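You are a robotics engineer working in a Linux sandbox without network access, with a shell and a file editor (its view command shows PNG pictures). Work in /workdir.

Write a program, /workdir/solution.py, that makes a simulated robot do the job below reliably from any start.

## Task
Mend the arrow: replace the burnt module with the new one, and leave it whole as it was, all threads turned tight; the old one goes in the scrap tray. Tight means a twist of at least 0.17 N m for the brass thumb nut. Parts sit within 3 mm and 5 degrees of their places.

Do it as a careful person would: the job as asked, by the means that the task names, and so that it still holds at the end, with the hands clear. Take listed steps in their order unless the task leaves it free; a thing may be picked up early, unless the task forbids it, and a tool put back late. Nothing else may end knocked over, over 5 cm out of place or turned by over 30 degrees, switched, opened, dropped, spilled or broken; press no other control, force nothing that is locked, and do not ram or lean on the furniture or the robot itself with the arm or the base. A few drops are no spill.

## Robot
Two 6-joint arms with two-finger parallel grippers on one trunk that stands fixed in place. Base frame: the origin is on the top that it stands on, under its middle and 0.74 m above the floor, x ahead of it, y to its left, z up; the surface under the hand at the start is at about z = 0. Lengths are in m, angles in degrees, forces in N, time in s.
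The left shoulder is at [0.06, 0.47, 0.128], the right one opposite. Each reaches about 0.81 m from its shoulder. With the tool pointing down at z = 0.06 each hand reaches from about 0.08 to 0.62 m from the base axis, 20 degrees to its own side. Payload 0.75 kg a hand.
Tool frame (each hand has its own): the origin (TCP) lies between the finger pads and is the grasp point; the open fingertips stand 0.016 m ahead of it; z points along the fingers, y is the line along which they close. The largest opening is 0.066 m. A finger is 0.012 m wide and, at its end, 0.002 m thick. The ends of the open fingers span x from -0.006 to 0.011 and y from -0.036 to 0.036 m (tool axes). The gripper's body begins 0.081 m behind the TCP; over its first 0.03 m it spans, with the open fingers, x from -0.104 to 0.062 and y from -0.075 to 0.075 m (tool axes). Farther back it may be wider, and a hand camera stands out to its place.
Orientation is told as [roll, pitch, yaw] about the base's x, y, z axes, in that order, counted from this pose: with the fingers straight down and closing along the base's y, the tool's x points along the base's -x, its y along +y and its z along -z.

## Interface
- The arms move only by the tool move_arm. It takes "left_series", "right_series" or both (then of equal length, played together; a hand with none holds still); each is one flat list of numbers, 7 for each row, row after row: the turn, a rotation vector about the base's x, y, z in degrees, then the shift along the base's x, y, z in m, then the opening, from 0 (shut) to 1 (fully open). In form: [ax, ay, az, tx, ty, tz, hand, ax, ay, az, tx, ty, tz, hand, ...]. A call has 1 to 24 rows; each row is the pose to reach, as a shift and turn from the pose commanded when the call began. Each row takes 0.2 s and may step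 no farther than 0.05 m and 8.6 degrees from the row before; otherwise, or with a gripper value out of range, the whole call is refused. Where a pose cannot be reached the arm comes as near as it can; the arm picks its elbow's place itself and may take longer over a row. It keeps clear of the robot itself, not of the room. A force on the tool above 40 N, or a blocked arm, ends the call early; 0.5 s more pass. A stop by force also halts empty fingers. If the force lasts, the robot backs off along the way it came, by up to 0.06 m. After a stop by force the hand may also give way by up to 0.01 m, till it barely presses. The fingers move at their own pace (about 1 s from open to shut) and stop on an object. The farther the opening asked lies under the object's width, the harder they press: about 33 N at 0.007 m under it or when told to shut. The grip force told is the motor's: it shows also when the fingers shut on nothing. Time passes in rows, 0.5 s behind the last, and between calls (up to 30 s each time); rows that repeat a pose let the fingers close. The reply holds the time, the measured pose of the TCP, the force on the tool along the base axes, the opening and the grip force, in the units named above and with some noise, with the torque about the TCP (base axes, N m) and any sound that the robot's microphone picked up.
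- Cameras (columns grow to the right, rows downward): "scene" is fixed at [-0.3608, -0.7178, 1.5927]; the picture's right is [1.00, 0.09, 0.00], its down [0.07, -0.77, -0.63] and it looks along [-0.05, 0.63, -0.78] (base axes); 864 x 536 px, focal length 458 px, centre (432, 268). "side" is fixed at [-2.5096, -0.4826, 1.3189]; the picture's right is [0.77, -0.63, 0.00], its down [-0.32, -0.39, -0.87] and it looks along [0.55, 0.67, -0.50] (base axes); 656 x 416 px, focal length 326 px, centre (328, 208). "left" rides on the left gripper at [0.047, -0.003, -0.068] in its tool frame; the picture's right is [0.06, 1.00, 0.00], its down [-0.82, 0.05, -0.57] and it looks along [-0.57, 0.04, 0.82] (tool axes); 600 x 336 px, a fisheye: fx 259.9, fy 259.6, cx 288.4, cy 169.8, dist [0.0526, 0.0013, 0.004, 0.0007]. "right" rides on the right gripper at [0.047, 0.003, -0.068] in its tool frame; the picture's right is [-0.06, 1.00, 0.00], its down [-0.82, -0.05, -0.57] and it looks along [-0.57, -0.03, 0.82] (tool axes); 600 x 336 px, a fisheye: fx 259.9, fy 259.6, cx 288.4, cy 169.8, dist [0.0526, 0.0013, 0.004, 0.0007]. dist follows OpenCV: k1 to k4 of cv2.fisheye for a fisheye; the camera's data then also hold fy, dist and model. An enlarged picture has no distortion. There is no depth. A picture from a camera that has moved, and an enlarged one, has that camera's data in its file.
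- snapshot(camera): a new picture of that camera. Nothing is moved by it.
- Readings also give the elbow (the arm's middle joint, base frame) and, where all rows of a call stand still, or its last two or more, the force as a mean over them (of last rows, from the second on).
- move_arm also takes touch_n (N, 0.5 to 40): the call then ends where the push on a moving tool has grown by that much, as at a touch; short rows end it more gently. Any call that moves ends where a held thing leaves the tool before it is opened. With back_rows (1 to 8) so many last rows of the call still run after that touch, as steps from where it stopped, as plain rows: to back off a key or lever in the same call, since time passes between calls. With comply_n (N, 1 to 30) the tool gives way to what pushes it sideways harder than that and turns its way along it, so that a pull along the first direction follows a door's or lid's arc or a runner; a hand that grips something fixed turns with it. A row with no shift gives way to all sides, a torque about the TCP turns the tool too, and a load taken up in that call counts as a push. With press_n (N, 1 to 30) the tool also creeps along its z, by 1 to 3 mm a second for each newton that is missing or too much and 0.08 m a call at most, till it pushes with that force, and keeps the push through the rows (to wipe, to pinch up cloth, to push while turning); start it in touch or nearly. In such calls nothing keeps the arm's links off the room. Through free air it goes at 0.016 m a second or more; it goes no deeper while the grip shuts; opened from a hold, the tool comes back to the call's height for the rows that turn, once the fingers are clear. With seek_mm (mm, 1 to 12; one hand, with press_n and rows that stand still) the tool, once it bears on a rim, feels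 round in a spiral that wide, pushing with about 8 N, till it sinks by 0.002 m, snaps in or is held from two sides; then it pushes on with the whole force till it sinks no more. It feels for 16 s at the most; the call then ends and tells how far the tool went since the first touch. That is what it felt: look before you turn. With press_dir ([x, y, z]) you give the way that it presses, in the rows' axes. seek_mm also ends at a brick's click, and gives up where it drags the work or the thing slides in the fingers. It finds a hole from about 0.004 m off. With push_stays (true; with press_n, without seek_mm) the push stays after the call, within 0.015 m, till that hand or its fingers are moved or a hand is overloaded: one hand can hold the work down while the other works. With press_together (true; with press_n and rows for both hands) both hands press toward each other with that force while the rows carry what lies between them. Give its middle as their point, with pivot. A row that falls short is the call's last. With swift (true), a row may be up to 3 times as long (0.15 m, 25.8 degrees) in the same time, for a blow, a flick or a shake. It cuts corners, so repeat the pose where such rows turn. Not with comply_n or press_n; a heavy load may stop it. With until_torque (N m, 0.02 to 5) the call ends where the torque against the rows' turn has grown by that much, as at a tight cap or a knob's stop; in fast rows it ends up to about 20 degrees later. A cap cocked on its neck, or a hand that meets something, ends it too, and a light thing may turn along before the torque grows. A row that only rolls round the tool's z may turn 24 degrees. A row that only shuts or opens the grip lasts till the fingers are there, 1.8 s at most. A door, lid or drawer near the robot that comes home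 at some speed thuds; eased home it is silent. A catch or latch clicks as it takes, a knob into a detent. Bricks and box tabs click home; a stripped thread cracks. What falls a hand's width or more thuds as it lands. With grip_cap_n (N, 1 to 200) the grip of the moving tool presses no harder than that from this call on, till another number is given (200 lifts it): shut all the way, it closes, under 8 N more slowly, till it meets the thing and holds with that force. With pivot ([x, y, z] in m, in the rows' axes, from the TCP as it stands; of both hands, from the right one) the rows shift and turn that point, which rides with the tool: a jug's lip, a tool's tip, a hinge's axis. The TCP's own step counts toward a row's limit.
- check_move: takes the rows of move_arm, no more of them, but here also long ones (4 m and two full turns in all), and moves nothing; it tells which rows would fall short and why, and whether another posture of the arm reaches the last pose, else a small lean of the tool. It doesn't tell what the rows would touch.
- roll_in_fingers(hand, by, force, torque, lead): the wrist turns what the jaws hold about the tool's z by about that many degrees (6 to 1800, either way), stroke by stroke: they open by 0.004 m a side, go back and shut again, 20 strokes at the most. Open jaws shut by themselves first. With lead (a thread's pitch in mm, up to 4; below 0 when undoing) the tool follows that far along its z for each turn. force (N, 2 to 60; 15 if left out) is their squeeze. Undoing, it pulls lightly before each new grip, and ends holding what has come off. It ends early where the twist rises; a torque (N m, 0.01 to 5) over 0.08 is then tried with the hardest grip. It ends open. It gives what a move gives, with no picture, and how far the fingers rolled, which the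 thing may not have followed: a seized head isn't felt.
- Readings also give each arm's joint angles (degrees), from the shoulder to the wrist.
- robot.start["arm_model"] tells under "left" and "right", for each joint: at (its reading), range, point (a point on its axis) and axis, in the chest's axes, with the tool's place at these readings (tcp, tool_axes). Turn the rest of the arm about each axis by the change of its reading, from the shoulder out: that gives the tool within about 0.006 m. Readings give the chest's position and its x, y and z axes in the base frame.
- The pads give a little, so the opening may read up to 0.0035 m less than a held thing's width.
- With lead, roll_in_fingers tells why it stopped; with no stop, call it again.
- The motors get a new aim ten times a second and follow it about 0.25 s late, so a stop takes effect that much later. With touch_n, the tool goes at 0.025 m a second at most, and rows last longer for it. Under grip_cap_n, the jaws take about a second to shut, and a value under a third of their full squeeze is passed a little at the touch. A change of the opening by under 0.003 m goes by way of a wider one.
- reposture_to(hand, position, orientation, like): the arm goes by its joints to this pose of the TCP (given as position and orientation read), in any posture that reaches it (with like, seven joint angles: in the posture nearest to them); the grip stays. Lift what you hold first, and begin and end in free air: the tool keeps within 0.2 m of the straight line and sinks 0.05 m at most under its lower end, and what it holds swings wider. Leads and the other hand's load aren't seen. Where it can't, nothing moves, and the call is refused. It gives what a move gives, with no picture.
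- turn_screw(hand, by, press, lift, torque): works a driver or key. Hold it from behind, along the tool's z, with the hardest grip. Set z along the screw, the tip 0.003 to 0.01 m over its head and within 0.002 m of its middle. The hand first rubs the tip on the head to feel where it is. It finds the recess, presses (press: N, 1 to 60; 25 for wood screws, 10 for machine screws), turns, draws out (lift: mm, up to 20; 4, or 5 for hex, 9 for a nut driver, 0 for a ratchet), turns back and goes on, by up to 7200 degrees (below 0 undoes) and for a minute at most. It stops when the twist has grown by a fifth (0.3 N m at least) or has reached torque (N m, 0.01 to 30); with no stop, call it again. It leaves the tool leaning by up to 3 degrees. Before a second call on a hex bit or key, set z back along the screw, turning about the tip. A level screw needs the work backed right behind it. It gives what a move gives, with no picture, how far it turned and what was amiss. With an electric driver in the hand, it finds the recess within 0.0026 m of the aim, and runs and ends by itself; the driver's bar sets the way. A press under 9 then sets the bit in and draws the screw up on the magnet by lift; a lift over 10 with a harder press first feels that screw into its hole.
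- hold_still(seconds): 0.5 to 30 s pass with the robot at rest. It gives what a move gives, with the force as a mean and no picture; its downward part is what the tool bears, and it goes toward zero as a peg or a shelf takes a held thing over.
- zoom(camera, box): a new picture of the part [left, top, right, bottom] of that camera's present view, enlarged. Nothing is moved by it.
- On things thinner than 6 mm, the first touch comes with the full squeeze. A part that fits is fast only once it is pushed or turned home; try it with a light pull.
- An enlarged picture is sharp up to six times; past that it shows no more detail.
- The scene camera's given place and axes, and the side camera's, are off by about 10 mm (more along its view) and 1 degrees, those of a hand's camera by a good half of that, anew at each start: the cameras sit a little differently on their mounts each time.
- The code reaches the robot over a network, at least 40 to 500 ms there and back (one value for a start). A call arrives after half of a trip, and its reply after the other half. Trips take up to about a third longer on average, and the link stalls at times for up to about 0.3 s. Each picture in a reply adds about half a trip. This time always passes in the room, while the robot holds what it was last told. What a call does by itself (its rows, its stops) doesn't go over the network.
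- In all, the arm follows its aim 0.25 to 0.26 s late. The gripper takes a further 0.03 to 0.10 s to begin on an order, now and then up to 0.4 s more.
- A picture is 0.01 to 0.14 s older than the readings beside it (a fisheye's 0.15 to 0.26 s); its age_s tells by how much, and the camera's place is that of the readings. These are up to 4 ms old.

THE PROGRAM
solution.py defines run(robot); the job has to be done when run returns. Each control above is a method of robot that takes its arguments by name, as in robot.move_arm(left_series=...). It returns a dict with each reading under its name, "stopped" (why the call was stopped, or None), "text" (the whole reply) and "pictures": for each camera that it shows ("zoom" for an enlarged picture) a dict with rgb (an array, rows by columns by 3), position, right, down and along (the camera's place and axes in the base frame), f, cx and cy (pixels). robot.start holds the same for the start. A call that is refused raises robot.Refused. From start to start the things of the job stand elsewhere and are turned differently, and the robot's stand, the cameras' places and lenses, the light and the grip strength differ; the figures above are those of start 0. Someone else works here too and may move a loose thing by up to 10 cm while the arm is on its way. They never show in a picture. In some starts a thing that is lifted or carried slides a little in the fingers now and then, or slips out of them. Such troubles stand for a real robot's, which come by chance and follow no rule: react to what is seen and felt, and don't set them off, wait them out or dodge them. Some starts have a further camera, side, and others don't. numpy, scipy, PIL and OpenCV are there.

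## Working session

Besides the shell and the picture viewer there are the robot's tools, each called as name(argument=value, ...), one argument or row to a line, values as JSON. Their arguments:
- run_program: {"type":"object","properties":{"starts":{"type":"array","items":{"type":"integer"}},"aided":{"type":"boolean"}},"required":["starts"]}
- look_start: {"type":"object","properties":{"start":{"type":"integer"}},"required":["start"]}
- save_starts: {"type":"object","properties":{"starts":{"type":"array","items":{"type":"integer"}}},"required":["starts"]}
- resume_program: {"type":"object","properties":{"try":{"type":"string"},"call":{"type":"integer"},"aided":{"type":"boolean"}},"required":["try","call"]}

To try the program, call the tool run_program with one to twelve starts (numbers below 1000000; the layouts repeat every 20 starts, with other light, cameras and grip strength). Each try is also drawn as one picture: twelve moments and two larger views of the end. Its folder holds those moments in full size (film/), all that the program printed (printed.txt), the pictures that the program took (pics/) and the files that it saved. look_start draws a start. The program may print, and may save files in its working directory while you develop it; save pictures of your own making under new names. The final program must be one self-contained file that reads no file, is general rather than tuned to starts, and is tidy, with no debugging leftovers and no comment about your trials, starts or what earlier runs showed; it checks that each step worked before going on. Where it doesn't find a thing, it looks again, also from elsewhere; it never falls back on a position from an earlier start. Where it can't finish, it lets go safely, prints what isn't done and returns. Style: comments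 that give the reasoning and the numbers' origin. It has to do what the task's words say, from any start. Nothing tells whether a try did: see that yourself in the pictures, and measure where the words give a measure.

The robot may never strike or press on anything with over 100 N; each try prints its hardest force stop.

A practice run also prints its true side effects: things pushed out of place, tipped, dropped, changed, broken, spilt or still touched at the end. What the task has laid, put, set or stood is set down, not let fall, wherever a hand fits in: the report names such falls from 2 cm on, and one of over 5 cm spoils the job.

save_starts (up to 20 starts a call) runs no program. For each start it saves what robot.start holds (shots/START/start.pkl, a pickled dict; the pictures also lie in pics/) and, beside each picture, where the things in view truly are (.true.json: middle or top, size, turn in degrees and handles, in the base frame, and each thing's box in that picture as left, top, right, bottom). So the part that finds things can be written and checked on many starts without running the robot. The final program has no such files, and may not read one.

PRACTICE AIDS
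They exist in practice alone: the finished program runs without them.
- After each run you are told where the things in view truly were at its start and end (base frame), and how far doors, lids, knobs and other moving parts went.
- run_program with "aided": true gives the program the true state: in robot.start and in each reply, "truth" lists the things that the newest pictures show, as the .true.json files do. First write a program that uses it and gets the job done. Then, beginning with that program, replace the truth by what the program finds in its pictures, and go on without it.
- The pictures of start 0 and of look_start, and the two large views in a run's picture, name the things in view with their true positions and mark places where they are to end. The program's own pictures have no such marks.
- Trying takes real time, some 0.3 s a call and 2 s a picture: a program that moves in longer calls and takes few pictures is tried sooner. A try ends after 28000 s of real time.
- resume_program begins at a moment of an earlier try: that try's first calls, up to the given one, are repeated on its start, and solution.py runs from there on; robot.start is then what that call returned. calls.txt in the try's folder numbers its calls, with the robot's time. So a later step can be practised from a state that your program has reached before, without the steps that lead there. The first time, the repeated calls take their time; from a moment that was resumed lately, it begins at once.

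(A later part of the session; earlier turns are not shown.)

```bash
cd /workdir/dev; ls; wc -l a_base.py b_vision.py c_things.py d_arm.py e_job.py f_steps.py; cat mk.sh; cat a_base.py; cat d_arm.py
```

```text
a_base.py
b_vision.py
bak
bak2
bak3
c_things.py
d_arm.py
dbg.py
devwrap.py
dry.py
dry0.txt
dry1.txt
e_exp.py
e_job.py
f_steps.py
he.pkl
k0.py
lib.py
logger.py
mk.sh
off.py
old_b.py
old_c.py
old_d.py
old_f.py
pics.py
refit.py
show.sh
showfit.py
sub.py
sum.sh
t1.py
t10.py
t11.py
t12.py
t13.py
t14.py
t15.py
t16.py
t17.py
t18.py
t19.py
t2.py
t20.py
t21.py
t22.py
t23.py
t24.py
t25.py
t26.py
t27.py
t3.py
t30.py
t31.py
t32.py
t4.py
t40.py
t41.py
t5.py
t50.py
t51.py
t52.py
t6.py
t60.py
t61.py
t62.py
t63.py
t64.py
t65.py
t66.py
t67.py
t68.py
t69.py
t7.py
t70.py
t71.py
t72.py
t73.py
t74.py
t8.py
t9.py
two.pkl
v0.py
v1.py
x1.py
x10.py
x11.py
x12.py
x13.py
x14.py
x15.py
x2.py
x3.py
x4.py
x5.py
x6.py
x7.py
x8.py
x9.py
  102 a_base.py
  305 b_vision.py
  303 c_things.py
  266 d_arm.py
  397 e_job.py
  513 f_steps.py
 1886 total
#!/bin/bash
# mk.sh "cfg" [extra.py]   |   mk.sh final
cd /workdir/dev
if [ "$1" = final ]; then cat a_base.py b_vision.py c_things.py d_arm.py e_job.py f_steps.py > ../solution.py
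else (cat a_base.py b_vision.py c_things.py d_arm.py e_job.py f_steps.py $2; sed "s/^#CFG/$1/" devwrap.py) > ../solution.py; fi
python3 -m py_compile ../solution.py && wc -l ../solution.py
from contextlib import suppress
from functools import lru_cache
from itertools import islice, product

import cv2
import numpy as np
from scipy.ndimage import map_coordinates
from scipy.optimize import least_squares
from scipy.spatial.transform import Rotation

MM = 0.001
DEG = np.pi / 180


class Trouble(Exception):
    """A step has not worked; the text says what was seen or felt."""


class Moved(Trouble):
    """A thing is no longer where it was seen."""


class Unreached(Trouble):
    """A hand has no way to a pose."""


# ---------------------------------------------------------------- poses (4 x 4 matrices)

def frame(turn=np.eye(3), place=(0, 0, 0)):
    pose = np.eye(4)
    pose[:3, :3], pose[:3, 3] = turn, place
    return pose


def shift(x=0.0, y=0.0, z=0.0):
    return frame(place=(x, y, z))


def spin(x=0.0, y=0.0, z=0.0):
    return frame(Rotation.from_rotvec([x, y, z]).as_matrix())


def flat(x, y, yaw, z=0.0):
    return shift(x, y, z) @ spin(z=yaw)


def nudge(six):
    return shift(*six[:3]) @ spin(*six[3:])


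def inverse(pose):
    return frame(pose[:3, :3].T, -pose[:3, :3].T @ pose[:3, 3])


def apply(pose, points):
    return np.asarray(points, float) @ pose[:3, :3].T + pose[:3, 3]


def gap(to, origin):
    """Shift and rotation vector that lead from one pose to another, in their common axes."""
    turn = Rotation.from_matrix(to[:3, :3] @ origin[:3, :3].T).as_rotvec()
    return np.r_[to[:3, 3] - origin[:3, 3], turn]


def amounts(*six):
    """Three lengths in mm and three angles in degrees, as m and radians."""
    return np.array(six) * np.repeat([MM, DEG], 3)


def apart(a, b):
    """One measure for the distance between two poses: a turn counts as its arc 0.1 m out."""
    return norm(gap(a, b) * np.repeat([1, 0.1], 3))


def yaw_of(pose):
    return np.arctan2(pose[1, 0], pose[0, 0])


def wrap(angle):
    return (angle + np.pi) % (2 * np.pi) - np.pi


def norm(vector):
    return float(np.linalg.norm(vector))


def orthonormal(columns):
    u, _, v = np.linalg.svd(np.array(columns, float).T)
    return u @ v


DOWN = spin(y=np.pi)        # the tool with its fingers straight down, closing along y


def leaning(point, heading, lean, yaw):
    """The tool's pose at a point: fingers down, turned by yaw, then leant towards a heading."""
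    return shift(*point) @ spin(z=heading) @ spin(y=lean) @ spin(z=yaw - heading) @ DOWN


def read_pose(reply, side):
    turn = Rotation.from_euler('xyz', reply[side + '_orientation'], degrees=True).as_matrix()
    return frame(turn @ DOWN[:3, :3], reply[side + '_position'])


# ---------------------------------------------------------------- the arms

JOINTS = [0, 1, 3, 4, 5, 6]     # the third of the seven listed joints is a dummy
# Measured in slow sweeps: a joint only starts to move once its command leads by this much ...
DEAD_BAND = np.array([0.25, 0.6, 0.25, 0.06, 0.03, 0.2]) * DEG
# ... and beyond that its motor pushes with so many N m for each radian of lead.
STIFFNESS = np.array([100, 190, 240, 100, 100, 11.0])
# The links as arm_model gives them; the upper arm is cranked at the elbow.
UPPER_ARM, FOREARM, HAND, CRANK = 0.3058, 0.3, 0.1997, 11.2 * DEG
FULL_OPENING = 66 * MM
SPREAD = 20 * MM                # open fingers stand this much wider than what they take
TIPS = shift(z=16 * MM)         # the fingertips in the tool's frame
ROLL = np.eye(6)[5]             # the joint that rolls the tool


class Arm:
    """One arm, moved in true poses. The joints' zero errors (`offset`) and the camera's place on
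    the hand (`mount`) are measured at the start. `lead` is how far each joint's command is ahead
    of the joint; moves take up the friction's dead band by it, so that small steps come out true.
    `load` is the thing in its fingers, and `held` that thing's pose in the tool's frame."""

    def __init__(self, robot, side, sounds):
        self.robot, self.side, self.sounds = robot, side, sounds
        model = robot.start['arm_model'][side]
        chest = frame(orthonormal(robot.start['chest axes']), robot.start['chest position'])
        self.at = np.array(model['at'])[JOINTS] * DEG
        self.range = np.array(model['range'])[JOINTS] * DEG
        self.points = apply(chest, np.array(model['point'])[JOINTS])
        self.axes = np.array([chest[:3, :3] @ model['axis'][j] / norm(model['axis'][j]) for j in JOINTS])
        self.home = chest @ frame(orthonormal(model['tool_axes']), model['tcp'])
        self.shoulder = self.points[1]
        self.offset, self.lead, self.grip = np.zeros(6), np.zeros(6), 1.0
        self.other = self.load = self.held = self.width = self.white = None
        self.calibrated = self.pressing = self.adrift = False
        self.q = self.at
        self.read(robot.start)
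        self.command = self.joints_for(frame(DOWN[:3, :3], self.pose[:3, 3]), self.q)
        self.mount = inverse(self.pose) @ View(robot.start['pictures'][side]).pose

    def kinematics(self, q):
        """The tool's pose at these joint angles, and its Jacobian."""
        pose, axes, points = np.eye(4), [], []
        for axis, point, turn in zip(self.axes, self.points,
                                     Rotation.from_rotvec(self.axes * (q - self.at)[:, None]).as_matrix()):
            axes.append(pose[:3, :3] @ axis)
            points.append(apply(pose, point))
            pose = pose @ frame(turn, point - turn @ point)
        pose = pose @ self.home
        return pose, np.hstack([np.cross(axes, pose[:3, 3] - np.array(points)), axes]).T

    def joints_for(self, pose, q):
        for _ in range(40):
            now, jacobian = self.kinematics(q)
            miss = gap(pose, now)
            if abs(miss).max() < 1e-6:
                return q
            step = np.linalg.solve(jacobian.T @ jacobian + 1e-6 * np.eye(6), jacobian.T @ miss)
            q = q + step / max(1.0, abs(step).max() / 0.35)
        return None

    def posture(self, pose):
        """The joint readings that put the tool at a true pose, elbow up, or None if there are none.
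        A nearly straight elbow (under 20 degrees) moves the tool too coarsely to count."""
        x, y, z = apply(pose, [0, 0, -HAND]) - self.shoulder
        bend = (x * x + y * y + z * z - UPPER_ARM ** 2 - FOREARM ** 2) / (2 * UPPER_ARM * FOREARM)
        if abs(bend) >= 1:
            return None
        pan, bend = np.arctan2(y, x), np.arccos(bend)
        lift = np.arctan2(np.hypot(x, y), z) - np.arctan2(FOREARM * np.sin(bend), UPPER_ARM + FOREARM * np.cos(bend))
        hand = (inverse(spin(z=pan) @ spin(y=lift + bend)) @ pose)[:3, :3]
        twist = wrap(2 * np.arctan2(hand[1, 2], hand[0, 2])) / 2
        hand = spin(z=-twist)[:3, :3] @ hand
        pitch, roll, way = np.arctan2(hand[0, 2], hand[2, 2]), np.arctan2(hand[1, 0], hand[1, 1]), self.axes[0, 2]
        q = self.joints_for(pose, np.array([way * pan, lift - CRANK, bend + CRANK, way * twist, pitch, way * roll]))
        if q is None:
            return None
        q = wrap(q - self.offset)
        fits = (q > self.range[:, 0] + 4 * DEG).all() and (q < self.range[:, 1] - 4 * DEG).all()
        return q if fits and q[2] > 20 * DEG else None

    def pose_at(self, q):
        return self.kinematics(q + self.offset)[0]

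    @property
    def pose(self):
        return self.pose_at(self.q)

    def read(self, reply):
        angles = np.array(reply[self.side + '_joint angles'])[JOINTS] * DEG
        finer = self.joints_for(read_pose(reply, self.side), angles)     # the pose has more digits
        self.q = finer if finer is not None and abs(finer - angles).max() < 0.5 * DEG else angles
        self.opening = reply[self.side + '_opening']
        self.force, self.torque = (np.array(reply[self.side + name]) for name in ('_wrist_force', '_wrist_torque'))
        if self.load:
            self.load.pose = self.pose @ self.held

    def call(self, control, **arguments):
        try:
            reply = getattr(self.robot, control)(**arguments)
        except self.robot.Refused as refusal:
            raise Trouble(f'{control} was refused: {refusal}') from refusal
        if reply.get('heard'):
            self.sounds.append(str(reply['heard']))
        if self.side + '_opening' in reply:
            self.read(reply)
            self.other.read(reply)
        return reply

    def look(self, box=None):
        if box is None:
            view = View(self.call('snapshot', camera=self.side)['pictures'][self.side], self.white)
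        else:
            view = View(self.call('zoom', camera=self.side, box=box)['pictures']['zoom'], self.white)
        view.arm, view.q, view.pose = self, self.q, self.pose @ self.mount
        view.doubt = amounts(2, 2, 1.5, 0.4, 0.4, 0.4) if self.calibrated else amounts(12, 12, 12, 3.5, 3.5, 3.5)
        mask_fingers(view, self.mount, self.opening)
        return view

    def send(self, targets, **options):
        """Play joint targets as rows; tells if the twist asked for ended them. Rows count from the
        commanded pose, so that is kept track of; it lies off the readings by the joints' lead and
        by a sag that changes slowly."""
        sag = self.command - self.q - self.lead
        ends, targets = [self.q + self.lead] + list(targets), []
        for a, b in zip(ends, ends[1:]):        # a row may go 0.05 m and 8.6 degrees, a pure roll 24
            d = gap(self.kinematics(b + sag)[0], self.kinematics(a + sag)[0])
            turn = max(norm(d[3:]), abs(b - a).max()) / (7.5 * DEG if abs(b - a)[:5].max() > 1e-9 else 21 * DEG)
            count = int(max(norm(d[:3]) / 0.045, turn)) + 1
            targets += [a + (b - a) * k / count for k in range(1, count + 1)]
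        for first in range(0, len(targets), 24):
            origin, rows = self.kinematics(self.command)[0], []
            for q in targets[first:first + 24]:
                d = gap(self.kinematics(q + sag)[0], origin)
                rows += [float(v) for v in (*(d[3:] / DEG), *d[:3], self.grip)]
            series = {self.side + '_series': rows}
            if self.other.pressing:             # a hand without rows would stop pressing
                series[self.other.side + '_series'] = [0, 0, 0, 0, 0, 0, self.other.grip] * (len(rows) // 7)
            stopped = self.call('move_arm', **series, **options)['stopped'] or ''
            if stopped:
                q, self.adrift, self.other.adrift = self.q, True, True
            self.command, self.lead = q + sag, q - self.q
            if self.load and (self.opening < self.width - 5 * MM or 'held thing' in stopped):
                thing, self.load = self.load, None
                raise Trouble(f'the {thing.name} slipped out of the fingers')
            if 'torque' in stopped:
                return True
            if stopped:
                raise Trouble(stopped)
        return False

    def anchor(self):
        """A stop leaves the command unknown by a degree or two, and a roll would then wobble.
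        Sending the arm to the pose that it reads makes it known again."""
        if self.adrift:
            q, pose = self.q, self.kinematics(self.q)[0]
            turn = Rotation.from_matrix(pose[:3, :3] @ DOWN[:3, :3].T).as_euler('xyz', degrees=True)
            with suppress(Trouble):
                self.call('reposture_to', hand=self.side, position=pose[:3, 3].tolist(), orientation=turn.tolist(),
                          like=np.insert(q / DEG, 2, 0).tolist())
                self.command, self.lead, self.adrift = q, np.zeros(6), False

    def ease(self):
        """Take the command back to within the dead band, so that the arm pushes on nothing."""
        self.pressing = False
        if (abs(self.lead) > 1.01 * DEAD_BAND).any():
            self.send([self.q + self.lead * 0.5] + [self.q + np.clip(self.lead, -DEAD_BAND, DEAD_BAND)] * 2)
            self.lead = np.clip(self.lead, -DEAD_BAND, DEAD_BAND)

    def led(self, path):
        """Targets for a path of joint readings: each joint's command leads by its dead band in
        the direction in which it is going."""
        lead, targets = np.clip(self.lead, -DEAD_BAND, DEAD_BAND), []
        for last, q in zip([self.q] + path, path):
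            lead = np.clip(lead + 20 * (q - last), -DEAD_BAND, DEAD_BAND)
            targets.append(q + lead)
        return targets

    def follow(self, path, wait=2):
        """Go through joint readings in free air."""
        start, targets = self.q, self.led(path)
        self.send(targets + targets[-1:] * wait)
        if apart(self.pose, self.pose_at(path[-1])) > (30 if self.calibrated else 50) * MM:
            self.adrift = True
            raise Unreached(f'the {self.side} hand fell short of its goal')
        # A joint that has been dragged along lags by its dead band; the rest is the arm's sag.
        lead = targets[-1] - path[-1]
        dragged = (abs(self.q - start) > 0.12 * DEG) & (abs(lead) > 0.99 * DEAD_BAND) & ((self.q - start) * lead > 0)
        self.lead = np.where(dragged, lead, np.clip(self.lead, -DEAD_BAND, DEAD_BAND))

    def line(self, start, goal, step):
        """Joint readings that take the tool's origin along a straight line. The wrist's joints turn
        evenly on the way, so they stay within their ranges and off the stretched wrist."""
        end = self.posture(goal)
        if end is None:
            raise Unreached(f'the {self.side} hand does not reach {goal[:3, 3].round(3).tolist()}')
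        a, b = self.pose_at(start)[:3, 3], goal[:3, 3]
        count = int(max(norm(b - a) / step, abs(end - start).max() / (7 * DEG))) + 1
        path = []
        for k in range(1, count + 1):
            q = start + (end - start) * k / count
            for _ in range(4):
                pose, jacobian = self.kinematics(q + self.offset)
                q[:3] += np.linalg.solve(jacobian[:3, :3], a + (b - a) * k / count - pose[:3, 3])
            path.append(q)
        return path

    def move(self, goal, step=6 * MM):
        self.follow(self.line(self.q, goal, step))

    def rise(self, height, step=6 * MM):
        self.move(shift(z=height) @ self.pose, step)

    def settle(self, goal, within=0.7 * MM, height=1.5 * MM, point=TIPS):
        """Correct small misses until the readings put a point of the tool at its goal. The big joints
        stick and slip by 1 to 2 mm, so the last of a sideways miss is taken out by leaning the wrist."""
        for _ in range(10):
            miss = gap(goal @ point, self.pose @ point)
            upright = norm(miss[3:5]) < 1.2 * DEG
            if upright and norm(miss[:2]) < within and abs(miss[2]) < height and abs(miss[5]) < 0.7 * DEG:
                return
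            if not upright or norm(miss[:2]) > 3.5 * MM:
                self.move(goal, 3 * MM)
                continue
            pose, jacobian = self.kinematics(self.q + self.offset)
            jacobian[:3] += np.cross(jacobian[3:].T, pose[:3, :3] @ point[:3, 3]).T
            change = np.linalg.solve(jacobian, np.eye(6)[2] * miss[2] * 0.8 * (abs(miss[2]) > height))
            left = miss - jacobian @ change
            change[3:] += np.linalg.solve(jacobian[[0, 1, 5], 3:], left[[0, 1, 5]] * 0.85)
            self.follow([self.q + change], wait=1)

    def set_down(self, depth):
        """Lower the tool until it bears on something that is expected `depth` below it. The arm is
        soft, about 1 N for each mm, so a command a few mm too deep makes a gentle contact."""
        start, reached = self.pose, self.q
        for beyond in (4, 7, 10, 13, 16):
            goal = shift(z=-depth - beyond * MM) @ start
            path = self.line(reached, goal, 2 * MM)
            targets = self.led(path)
            self.send(targets + targets[-1:] * 2)
            reached = path[-1]
            if self.pose[2, 3] - goal[2, 3] > 3 * MM:
                break

    def press(self, force):
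        """Push downward with about that many newtons (upward, if below zero) from where the tool is."""
        torques = self.kinematics(self.q + self.offset)[1][2] * -force
        push = torques / STIFFNESS + DEAD_BAND * np.clip(torques / 0.3, -1, 1)
        self.send(list(np.linspace(self.q + self.lead, self.q + push, 4)[1:]) + [self.q + push])

    def roll(self, angle, step=20 * DEG, **options):
        """Turn the last joint alone by that angle, whatever the others are pushing with."""
        start, count = self.q + self.lead, int(abs(angle) / step) + 1
        return self.send([start + ROLL * angle * min(k / count, 1) for k in range(1, count + 2)], **options)

    def set_grip(self, opening, force=200):
        """Open or shut the fingers where they are; that takes about a second."""
        self.grip = min(1.0, opening / FULL_OPENING)
        if opening:
            self.load = None
        self.send([self.q + self.lead] * 6, grip_cap_n=force)

    def let_go(self):
        self.ease()
        self.set_grip(self.width + SPREAD)
```

```bash
cd /workdir/dev; cat f_steps.py | head -400
```

```text
# ---------------------------------------------------------------- the job

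LEANS = (0, 15, -15, 30, -30, 40, -40)      # of a grasp, about the line along which the fingers close
TURN = 2 * np.pi
TIGHT = 0.17                                # N m, as the task gives it
SURELY_TIGHT = TIGHT + 0.1                  # a torque reading scatters by about 0.035 N m


class Job(Bench):

    # ------------------------------------------------------------ handling

    def free_places(self, thing, near, arm):
        """Points on the bare bench with room for a thing and the fingers round it. The first are
        near a given point, within an arm's easy reach, and not where the right hand holds the sign."""
        gaps = cv2.distanceTransform(self.bare.astype(np.uint8), cv2.DIST_L2, 5)[::10, ::10].ravel() * CELL
        points = np.pad(MAP[::10, ::10].reshape(-1, 2), ((0, 0), (0, 1)))
        leaflet, mast = np.interp(points[:, 1], MAP_Y, self.back) - points[:, 0], np.hypot(*points.T[:2]) - 0.1
        clear = np.min([gaps, distance(points, self.boxes(thing)), leaflet, mast], axis=0)
        needed = max(norm(thing.size[:2]) / 2 + 15 * MM, 45 * MM)
        reach = np.linalg.norm(points - arm.shoulder * [1, 1, 0], axis=1)
        cost = np.linalg.norm(points - near * [1, 1, 0], axis=1) + 3 * np.maximum(abs(reach - 0.38) - 0.14, 0)
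        cost += 8 * np.maximum(needed - clear, 0)
        if self.burnt.seat is not None:
            cost += 2 * np.maximum(0.12 - np.linalg.norm(points - apply(self.board.pose, [0.19, 0, 0]), axis=1), 0)
        chosen = []
        for i in np.argsort(cost):
            if clear[i] > needed - 12 * MM and all(norm(points[i] - point) > 0.035 for point in chosen) and len(chosen) < 10:
                chosen.append(points[i])
        return chosen

    def parking(self, thing, near, arm, turn=np.eye(4)):
        """Poses for a thing on the bare bench, tipped by `turn` from the way it lies now."""
        lying = turn @ frame(self.laid_flat(thing, thing.pose)[:3, :3])
        points = box_points(lying, thing.size)
        lying = shift(*-points.mean(0)[:2], -points[:, 2].min()) @ lying
        return [shift(*point) @ spin(z=yaw * DEG) @ lying for point in self.free_places(thing, near, arm)
                for yaw in (0, 45, -45, 90, -90, 135, -135, 180)]

    def access(self, arm, pose, opening, boxes):
        """The comfort of a grasp for an arm that has to come to it from above."""
        return -1.0 if arm.posture(shift(z=50 * MM) @ pose) is None else self.comfort(arm, pose, opening, boxes)

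    def best_place(self, arm, grasp, width, places, boxes, limit=1.0):
        """The place at which an arm is most at ease with that grasp; early ones are preferred."""
        best = (0.0, None)
        for rank, place in enumerate(places):
            cost = rank * 0.1 * MM
            if min(limit, 22 * MM) - cost <= best[0]:
                break
            best = max(best, (min(limit, self.access(arm, place @ grasp, width + SPREAD, boxes)) - cost, place), key=lambda b: b[0])
        return best

    def plan(self, thing, places, arms, leans, cramped=False):
        """The arm, grasp, width and opening that serve best to take a thing to one of these places, or None.
        In a cramped spot the fingers open by just 4 mm a side, and an awkward grasp is not held against it."""
        boxes, best, choice = self.boxes(thing), 3 * MM, None
        for arm, (grasp, width, cost) in product(arms, thing.grasps(leans)):
            opening, cost = (width + 8 * MM, cost / 5) if cramped else (width + SPREAD, cost)
            if 22 * MM - cost > best and (limit := self.access(arm, thing.pose @ grasp, opening, boxes)) - cost > best:
                score = self.best_place(arm, grasp, width, places, boxes, limit)[0] - cost
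                if score > best:
                    best, choice = score, (arm, grasp, width, opening)
        return choice

    def approach(self, arm, thing, grasp, opening):
        """Bring the open fingers round a thing, looking again at each stage: someone may move it."""
        planned, top = thing.pose, thing.top
        over = ((box_points(np.eye(4), thing.size) - (grasp @ TIPS)[:3, 3]) @ top).max() + 12 * MM
        self.travel(arm, planned @ shift(*top * (over + 8 * MM)) @ grasp, opening)
        for height in (over, 0.0, 0.0):
            if not self.see(arm.look(), thing) or apart(thing.pose, planned) > 20 * MM:
                raise Moved(f'the {thing.name} was moved')
            goal = thing.pose @ shift(*top * height) @ grasp
            if abs(goal[2, 3] - arm.pose[2, 3]) > 4 * MM:
                arm.move(goal, 3 * MM)
            arm.settle(goal, *((2 * MM, 3 * MM) if height else (0.8 * MM, 1.5 * MM)))

    def grip(self, arm, thing, width):
        before = arm.opening
        arm.set_grip(0, thing.squeeze)
        if not -4 * MM < (found := arm.opening) - width < 2 * MM:       # the pads give by up to 3.5 mm
            arm.set_grip(before)
            thing.seat = None       # so that it is looked for by its own looks
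            raise Trouble(f'the fingers shut to {found / MM:.0f} mm on the {thing.name}')
        arm.load, arm.held, arm.width = thing, inverse(arm.pose) @ thing.pose, width

    def pick(self, thing, arm, grasp, width, opening):
        self.withdraw(arm.other)
        self.approach(arm, thing, grasp, opening)
        self.grip(arm, thing, width)
        on_sign, thing.seat = thing is self.hood and thing.pose[2, 3] > 6 * MM, None
        arm.rise(47 * MM if on_sign else 20 * MM, 3 * MM)       # the hood has to clear the stud
        self.see_load(arm.look())
        return arm

    def put_down(self, arm, places):
        """Set the load down at one of these places, and rise clear of it."""
        thing = arm.load
        place = self.best_place(arm, inverse(arm.held), arm.width, places, self.boxes(thing))[1]
        if place is None:
            raise Trouble(f'the {arm.side} hand reaches no place for the {thing.name}')
        self.travel(arm, shift(z=30 * MM) @ place @ inverse(arm.held))
        self.lower_onto(arm, place)

    def lower_onto(self, arm, place):
        thing = arm.load
        self.see_load(arm.look())
        goal = place @ inverse(arm.held)
        arm.move(shift(z=6 * MM) @ goal)
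        arm.set_down(arm.pose[2, 3] - goal[2, 3])
        arm.let_go()
        thing.pose = self.laid_flat(thing, thing.pose)
        arm.rise(max(thing.size) if not thing.upright else 35 * MM)
        return self.see(arm.look(), thing)

    def ways(self, thing, places, arms, leans):
        """Ways to get a thing nearer to its places, the best first: (places, arms, leans, if it is then there).
        If it lies the wrong way up, or out of those arms' reach, either hand sets it down in a better way."""
        near = self.tray.middle if thing is self.burnt else thing.middle
        if thing.upright or thing is self.burnt:
            yield places(), arms, leans, True
        else:       # tipped by 72 degrees, about as far as the hand has room to lean, it falls onto the next face
            axes = self.laid_flat(thing, thing.pose)[:3, :3].T
            for axis in (axes[1], -axes[1]) if axes[2, 2] < -0.5 else (np.cross(axes[2], [0, 0, 1]),):
                yield self.parking(thing, near, arms[0], spin(*72 * DEG * axis)), self.arms, LEANS, False
        yield self.parking(thing, near, arms[0]), self.arms, LEANS, False

    def take(self, thing, places, arms, leans):
        """Get a thing, from wherever it is, into a hand that can put it at one of the places."""
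        for _ in range(7):
            if thing.seat is None or not self.see(self.left.look(), thing):
                self.find(thing)
            on_board = apply(inverse(self.board.pose), thing.middle)
            if thing is self.nut and norm(on_board[:2] - Board.NUT[:2, 3]) < 4 * MM:
                return self.unscrew()
            if isinstance(thing, Module) and norm(on_board - apply(Board.SOCKET, [0, 0, Module.size[2] / 2])) < 4 * MM:
                return self.pull_out(thing)
            for cramped, (goals, hands, angles, there) in product((False, True), self.ways(thing, places, arms, leans)):
                if choice := self.plan(thing, goals, hands, angles, cramped):
                    break
            else:
                break
            arm = self.pick(thing, *choice)
            if there:
                return arm
            self.put_down(arm, goals)
        raise Trouble(f'the {thing.name} cannot be gripped where it lies')

    def bring(self, thing, places, put, arms, leans=LEANS):
        """Take a thing and have `put` set it in its place and check it there. After a slip, a
        thing that was moved or a check that failed, it is looked for and taken again."""
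        def action(attempt):
            holder = next((arm for arm in self.arms if arm.load is thing), None)
            if holder and (holder not in arms or attempt % 2 == 0):     # a fresh grasp may do better
                self.put_down(holder, self.parking(thing, thing.middle, arms[0]))
                holder = None
            return put(holder or self.take(thing, places, arms, leans))

        return self.persist(action, 10)

    def park(self, thing):
        def places():
            return self.parking(thing, apply(self.board.pose, Board.HOOD[:3, 3]), self.left)

        self.bring(thing, places, lambda arm: self.put_down(arm, places()), self.arms)

    def over_seat(self, arm, seat):
        """How far the load is from its seat, along and about the board's axes, or None if they do not show.
        Both are measured in the same picture, so the arm's errors drop out."""
        view = arm.look()
        if self.see_load(view) and self.see(view, self.board):
            return gap(inverse(self.board.pose) @ arm.pose @ arm.held, seat)
        return None

    def align(self, arm, seat, height, within):
        """Hold the load that high over its seat. Returns the height at which it came to rest."""
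        for _ in range(6):
            over = self.over_seat(arm, seat)
            if over is None:
                arm.rise(20 * MM)
                self.find(self.board, [arm])
                raise Moved(f'the {arm.load.name} and its seat do not show as they did')
            miss = over - [0, 0, height, 0, 0, 0]
            if norm(miss[:2]) < within and abs(miss[2]) < 2.6 * MM and norm(miss[3:]) < 1.6 * DEG:
                break
            goal = self.board.pose @ shift(z=height) @ seat @ inverse(arm.held)
            if norm(miss[:3]) > 5 * MM:
                arm.move(goal, 3 * MM)
            arm.settle(goal, 0.75 * within, 2 * MM, arm.held)
        return over[2]

    def lower_into(self, arm, seat, clear, first_touch):
        """Bring the load over its seat, `clear` above it, and down; it may touch from `first_touch` on."""
        self.travel(arm, self.board.pose @ shift(z=clear) @ seat @ inverse(arm.held))
        self.align(arm, seat, clear, 2 * MM)
        arm.set_down(self.align(arm, seat, first_touch + 4 * MM, 0.8 * MM))

    def off_seat(self, view, thing, seat, freedom):
        """How far a part is from its seat, along and about the board's axes; None if it does not show there."""
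        if not self.see(view, self.board):
            return None
        view.doubt = np.zeros(6)
        fit = self.fit(view, thing, self.board.pose @ seat, self.board.pose @ seat, freedom)
        return gap(inverse(self.board.pose) @ fit.pose, seat) if fit.likely else None

    def leave_seated(self, arm, seat):
        """Let go of the load, rise, and see that it sits on its seat."""
        thing = arm.load
        arm.let_go()
        arm.rise(32 * MM, 4 * MM)
        off = self.off_seat(arm.look(), thing, seat, amounts(1, 1, 2, 2, 2, 2))
        if off is None or norm(off[:2]) > 2.5 * MM or off[2] > 1.8 * MM or norm(off[3:]) > 4 * DEG:
            raise Trouble(f'the {thing.name} does not sit on its seat')
        thing.seat, thing.pose = seat, self.board.pose @ seat

    # ------------------------------------------------------------ the nut

    def nut_grasp(self, angle):
        """The left hand's grasp of the nut on the stud, in the board's frame, with the last joint at that angle."""
        arm, grasp = self.left, Board.NUT @ shift(z=21 * MM) @ DOWN
        for yaw in (0, np.pi):
            if (q := arm.posture(self.board.pose @ grasp @ spin(z=yaw))) is not None:
                turned = arm.pose_at(q + ROLL * (angle - q[5]))
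                return inverse(self.board.pose) @ turned
        raise Trouble('the left hand does not reach the stud')

    def stroke(self):
        """The longest turn of the last joint that has room over the stud: (start, end) for undoing."""
        angles, boxes = np.arange(-145, 146, 10) * DEG, self.boxes(self.nut)
        free = [self.room(self.board.pose @ self.nut_grasp(angle), 45 * MM, boxes, gain=6) > 12 * MM for angle in angles]
        ends = np.flatnonzero(np.diff(np.r_[0, free, 0])).reshape(-1, 2)
        if not len(ends) or np.diff(ends).max() < 6:
            raise Trouble('the hand has no room to turn the nut')
        first, last = ends[np.diff(ends).argmax()]
        ccw = self.left.axes[5] @ self.left.home[:3, 2] < 0
        return (angles[first], angles[last - 1])[::1 if ccw else -1]

    def regrip_nut(self, angle):
        """Open, turn back to that angle, centre on the stud and grip. Returns the nut's height over its seat."""
        arm, nut = self.left, self.nut
        if arm.load:
            arm.let_go()
        arm.anchor()
        arm.roll(angle - arm.q[5])
        arm.ease()
        off = self.off_seat(arm.look(), nut, nut.seat, amounts(0.5, 0.5, 1.5, 0.5, 0.5, 0.1))
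        if off is None:
            nut.seat = None
            raise Moved('the thumb nut does not show on the stud')
        nut.seat = shift(z=off[2]) @ nut.seat
        self.record(self.board, self.board.pose)
        height = nut.seat[2, 3] - Board.NUT[2, 3]
        arm.settle(self.board.pose @ shift(z=height) @ self.nut_grasp(arm.q[5]))
        self.grip(arm, nut, Nut.size[0])
        return height

    def unscrew(self):
        """Turn the nut off the stud, stroke by stroke, and end with it in the left hand."""
        arm, nut = self.left, self.nut
        risen = np.clip((inverse(self.board.pose @ Board.NUT) @ nut.pose)[2, 3], 0, Nut.THREAD)
        nut.seat = shift(z=risen) @ Board.NUT
        self.find(nut, [arm])
        start, end = self.stroke()
        self.approach(arm, nut, inverse(Board.NUT) @ self.nut_grasp(start), Nut.size[0] + SPREAD)
        for _ in range(int(12 * TURN / abs(end - start))):
            height = self.regrip_nut(start)
            if height < 0.3 * MM:       # pressed onto the bench, the loose sign stays put while the nut breaks free
                arm.press(5)
                arm.roll(np.sign(end - start) * 40 * DEG, 4 * DEG)
                arm.ease()
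            arm.roll(end - arm.q[5])
            # A nut that has come free drops back by a pitch at each turn, so the last turns are counted.
            risen = (height if height < Nut.THREAD - 1.7 * MM else max(risen, height)) + Nut.PITCH * abs(end - start) / TURN
            if risen > Nut.THREAD + 0.6 * MM:
                arm.ease()
                held = arm.pose
                arm.rise(7 * MM, 2 * MM)
                over = self.over_seat(arm, Board.NUT)
                if over is not None and over[2] > Nut.THREAD + 1.5 * MM:        # the sign has stayed behind
                    nut.seat = None
                    arm.rise(8 * MM, 2 * MM)
                    return arm
                arm.move(held, 2 * MM)
        raise Trouble('the thumb nut does not come off the stud')

    def screw_down(self, start, end):
        """Run the nut down the stud and tighten it. Returns the greatest twist."""
        arm, way, span = self.left, np.sign(end - start), abs(end - start)
        running, pulls = [arm.torque[2]], []
        for _ in range(int(12 * TURN / span) + 4):
            height = self.regrip_nut(start)
            easy = min(span, (height - 0.7 * MM) / Nut.PITCH * TURN)       # heights are good to about 0.3 mm
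            if easy > 0 and not pulls:
                if arm.roll(way * easy, until_torque=0.15):
                    if height - abs(arm.q[5] - start) / TURN * Nut.PITCH > 1.6 * MM:
                        raise Trouble('the thumb nut binds before it is down')
                    pulls.append(0.15)
                    continue
                running.append(arm.torque[2])
            # Once the nut bears, the twist builds up within 20 degrees. Then the pads slip, and walk off
            # the nut if the stroke goes on; so it ends after 50 degrees, or when the hand starts to stray.
            twists, centred = [], arm.pose
            while way * (end - arm.q[5]) > 10 * DEG and len(twists) < 5 and max(twists, default=0) < SURELY_TIGHT:
                if len(twists) == (0 if pulls else 1):
                    arm.press(5)
                    centred = arm.pose
                arm.roll(way * 10 * DEG, 4 * DEG)
                twist = arm.torque[2] - np.median(running)      # the joint's own friction shows in the reading
                if twists or pulls or twist > 0.1:
                    twists.append(twist)
                if len(twists) > 1 and norm(gap(arm.pose, centred)[:2]) > 2.5 * MM:
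                    break
            if max(twists, default=0) > 0.15:
                pulls.append(max(twists))
            if len(pulls) > 3 or len(pulls) > 1 and max(pulls) > SURELY_TIGHT:
                return max(pulls)
        raise Trouble('the thumb nut does not come tight')

    # ------------------------------------------------------------ the steps

    def undo_nut(self):
        self.park(self.nut)

    def lift_hood(self):
        self.park(self.hood)

    def tray_places(self):
        lying = frame(self.laid_flat(self.burnt, self.burnt.pose)[:3, :3])
        points = box_points(lying, Module.size)
        middle = shift(*self.tray.middle[:2] - points.mean(0)[:2], Tray.FLOOR - points[:, 2].min())
        return [middle @ shift(*points.mean(0)[:2]) @ spin(z=yaw * DEG) @ shift(*-points.mean(0)[:2]) @ lying
                for yaw in sorted(range(-180, 180, 20), key=abs)]

    def plan_pull(self, module):
        """A grasp of the module in the socket for the left hand, and a pose in which the shut right hand presses on the
        board's end beside it, both in the board's frame. The hands lean apart to make room for each other."""
        board, boxes, best, choice = self.board.pose, self.boxes(module), 4 * MM, None
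        holds = []
        for y, heading, yaw in product((-0.03, -0.05, 0.0, 0.05), (-45, 0, 45), range(0, 360, 45)):
            # The tips, whose middle is 3.5 mm off the tool's axis, go between the hood's guide rib and the board's edge.
            hold = leaning([0.112, y, Board.size[2]], heading * DEG, 35 * DEG, (heading + yaw) * DEG) @ inverse(TIPS @ shift(3.5 * MM))
            ease = self.comfort(self.right, board @ shift(z=9 * MM) @ hold, 0, boxes + module.boxes())
            if ease > best:
                holds.append((ease, hold))
        for grasp, width, _ in module.grasps((30, -30, 20, -20)):
            poses = [shift(z=height) @ module.pose @ grasp for height in (0, 30 * MM)]
            ease = min(self.comfort(self.left, pose, width + SPREAD, boxes) for pose in poses)
            if width > Module.size[0] or ease <= best:
                continue
            if module is self.burnt and self.best_place(self.left, grasp, width, self.tray_places(), boxes)[1] is None:
                ease -= 8 * MM
            for limit, hold in holds:
                if min(ease, limit) > best:
                    other = gripper_boxes(board @ hold, 0)
                    score = min(ease, limit, *(self.room(pose, width + SPREAD, other, gain=2) for pose in poses))
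                    if score > best:
                        best, choice = score, (grasp, hold)
        if choice is None:
            raise Trouble('the two hands have no room beside each other on the sign')
        return choice

    def pull_out(self, module):
        """The socket holds a module harder than the sign weighs, so the right hand holds the sign down."""
        left, right = self.arms
        turned = abs(yaw_of(inverse(self.board.pose) @ module.pose)) > np.pi / 2
        module.seat = Board.SOCKET @ spin(z=np.pi * turned)
        self.record(self.board, self.board.pose)
        grasp, hold = self.plan_pull(module)
        self.withdraw(left)
        self.travel(right, self.board.pose @ shift(z=45 * MM) @ hold, 0)
        try:
            for height in (20 * MM, 10 * MM):
                if not self.see(right.look(), self.board):
                    raise Moved('the sign was moved')
                right.move(self.board.pose @ shift(z=height) @ hold)
                right.settle(self.board.pose @ shift(z=height) @ hold, 1.5 * MM, 3 * MM)
            right.set_down(right.pose[2, 3] - (self.board.pose @ hold)[2, 3] - 4 * MM)     # a corner of the tip touches first
            right.press(13)
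            right.pressing = True
            self.approach(left, module, grasp, Module.size[0] + SPREAD)
            self.grip(left, module, Module.size[0])
            seated = left.pose[2, 3]
            for force in range(2, 21, 2):
                left.press(-force)
                if left.pose[2, 3] - seated > 6 * MM:       # the socket is 5 mm deep
                    break
            else:
                raise Trouble(f'the {module.name} stays in the socket')
            module.seat = None
            left.ease()
            left.rise(seated + 22 * MM - left.pose[2, 3], 3 * MM)
            self.see_load(left.look())
        except Trouble:
            left.ease()
            raise
        finally:
            right.ease()
```

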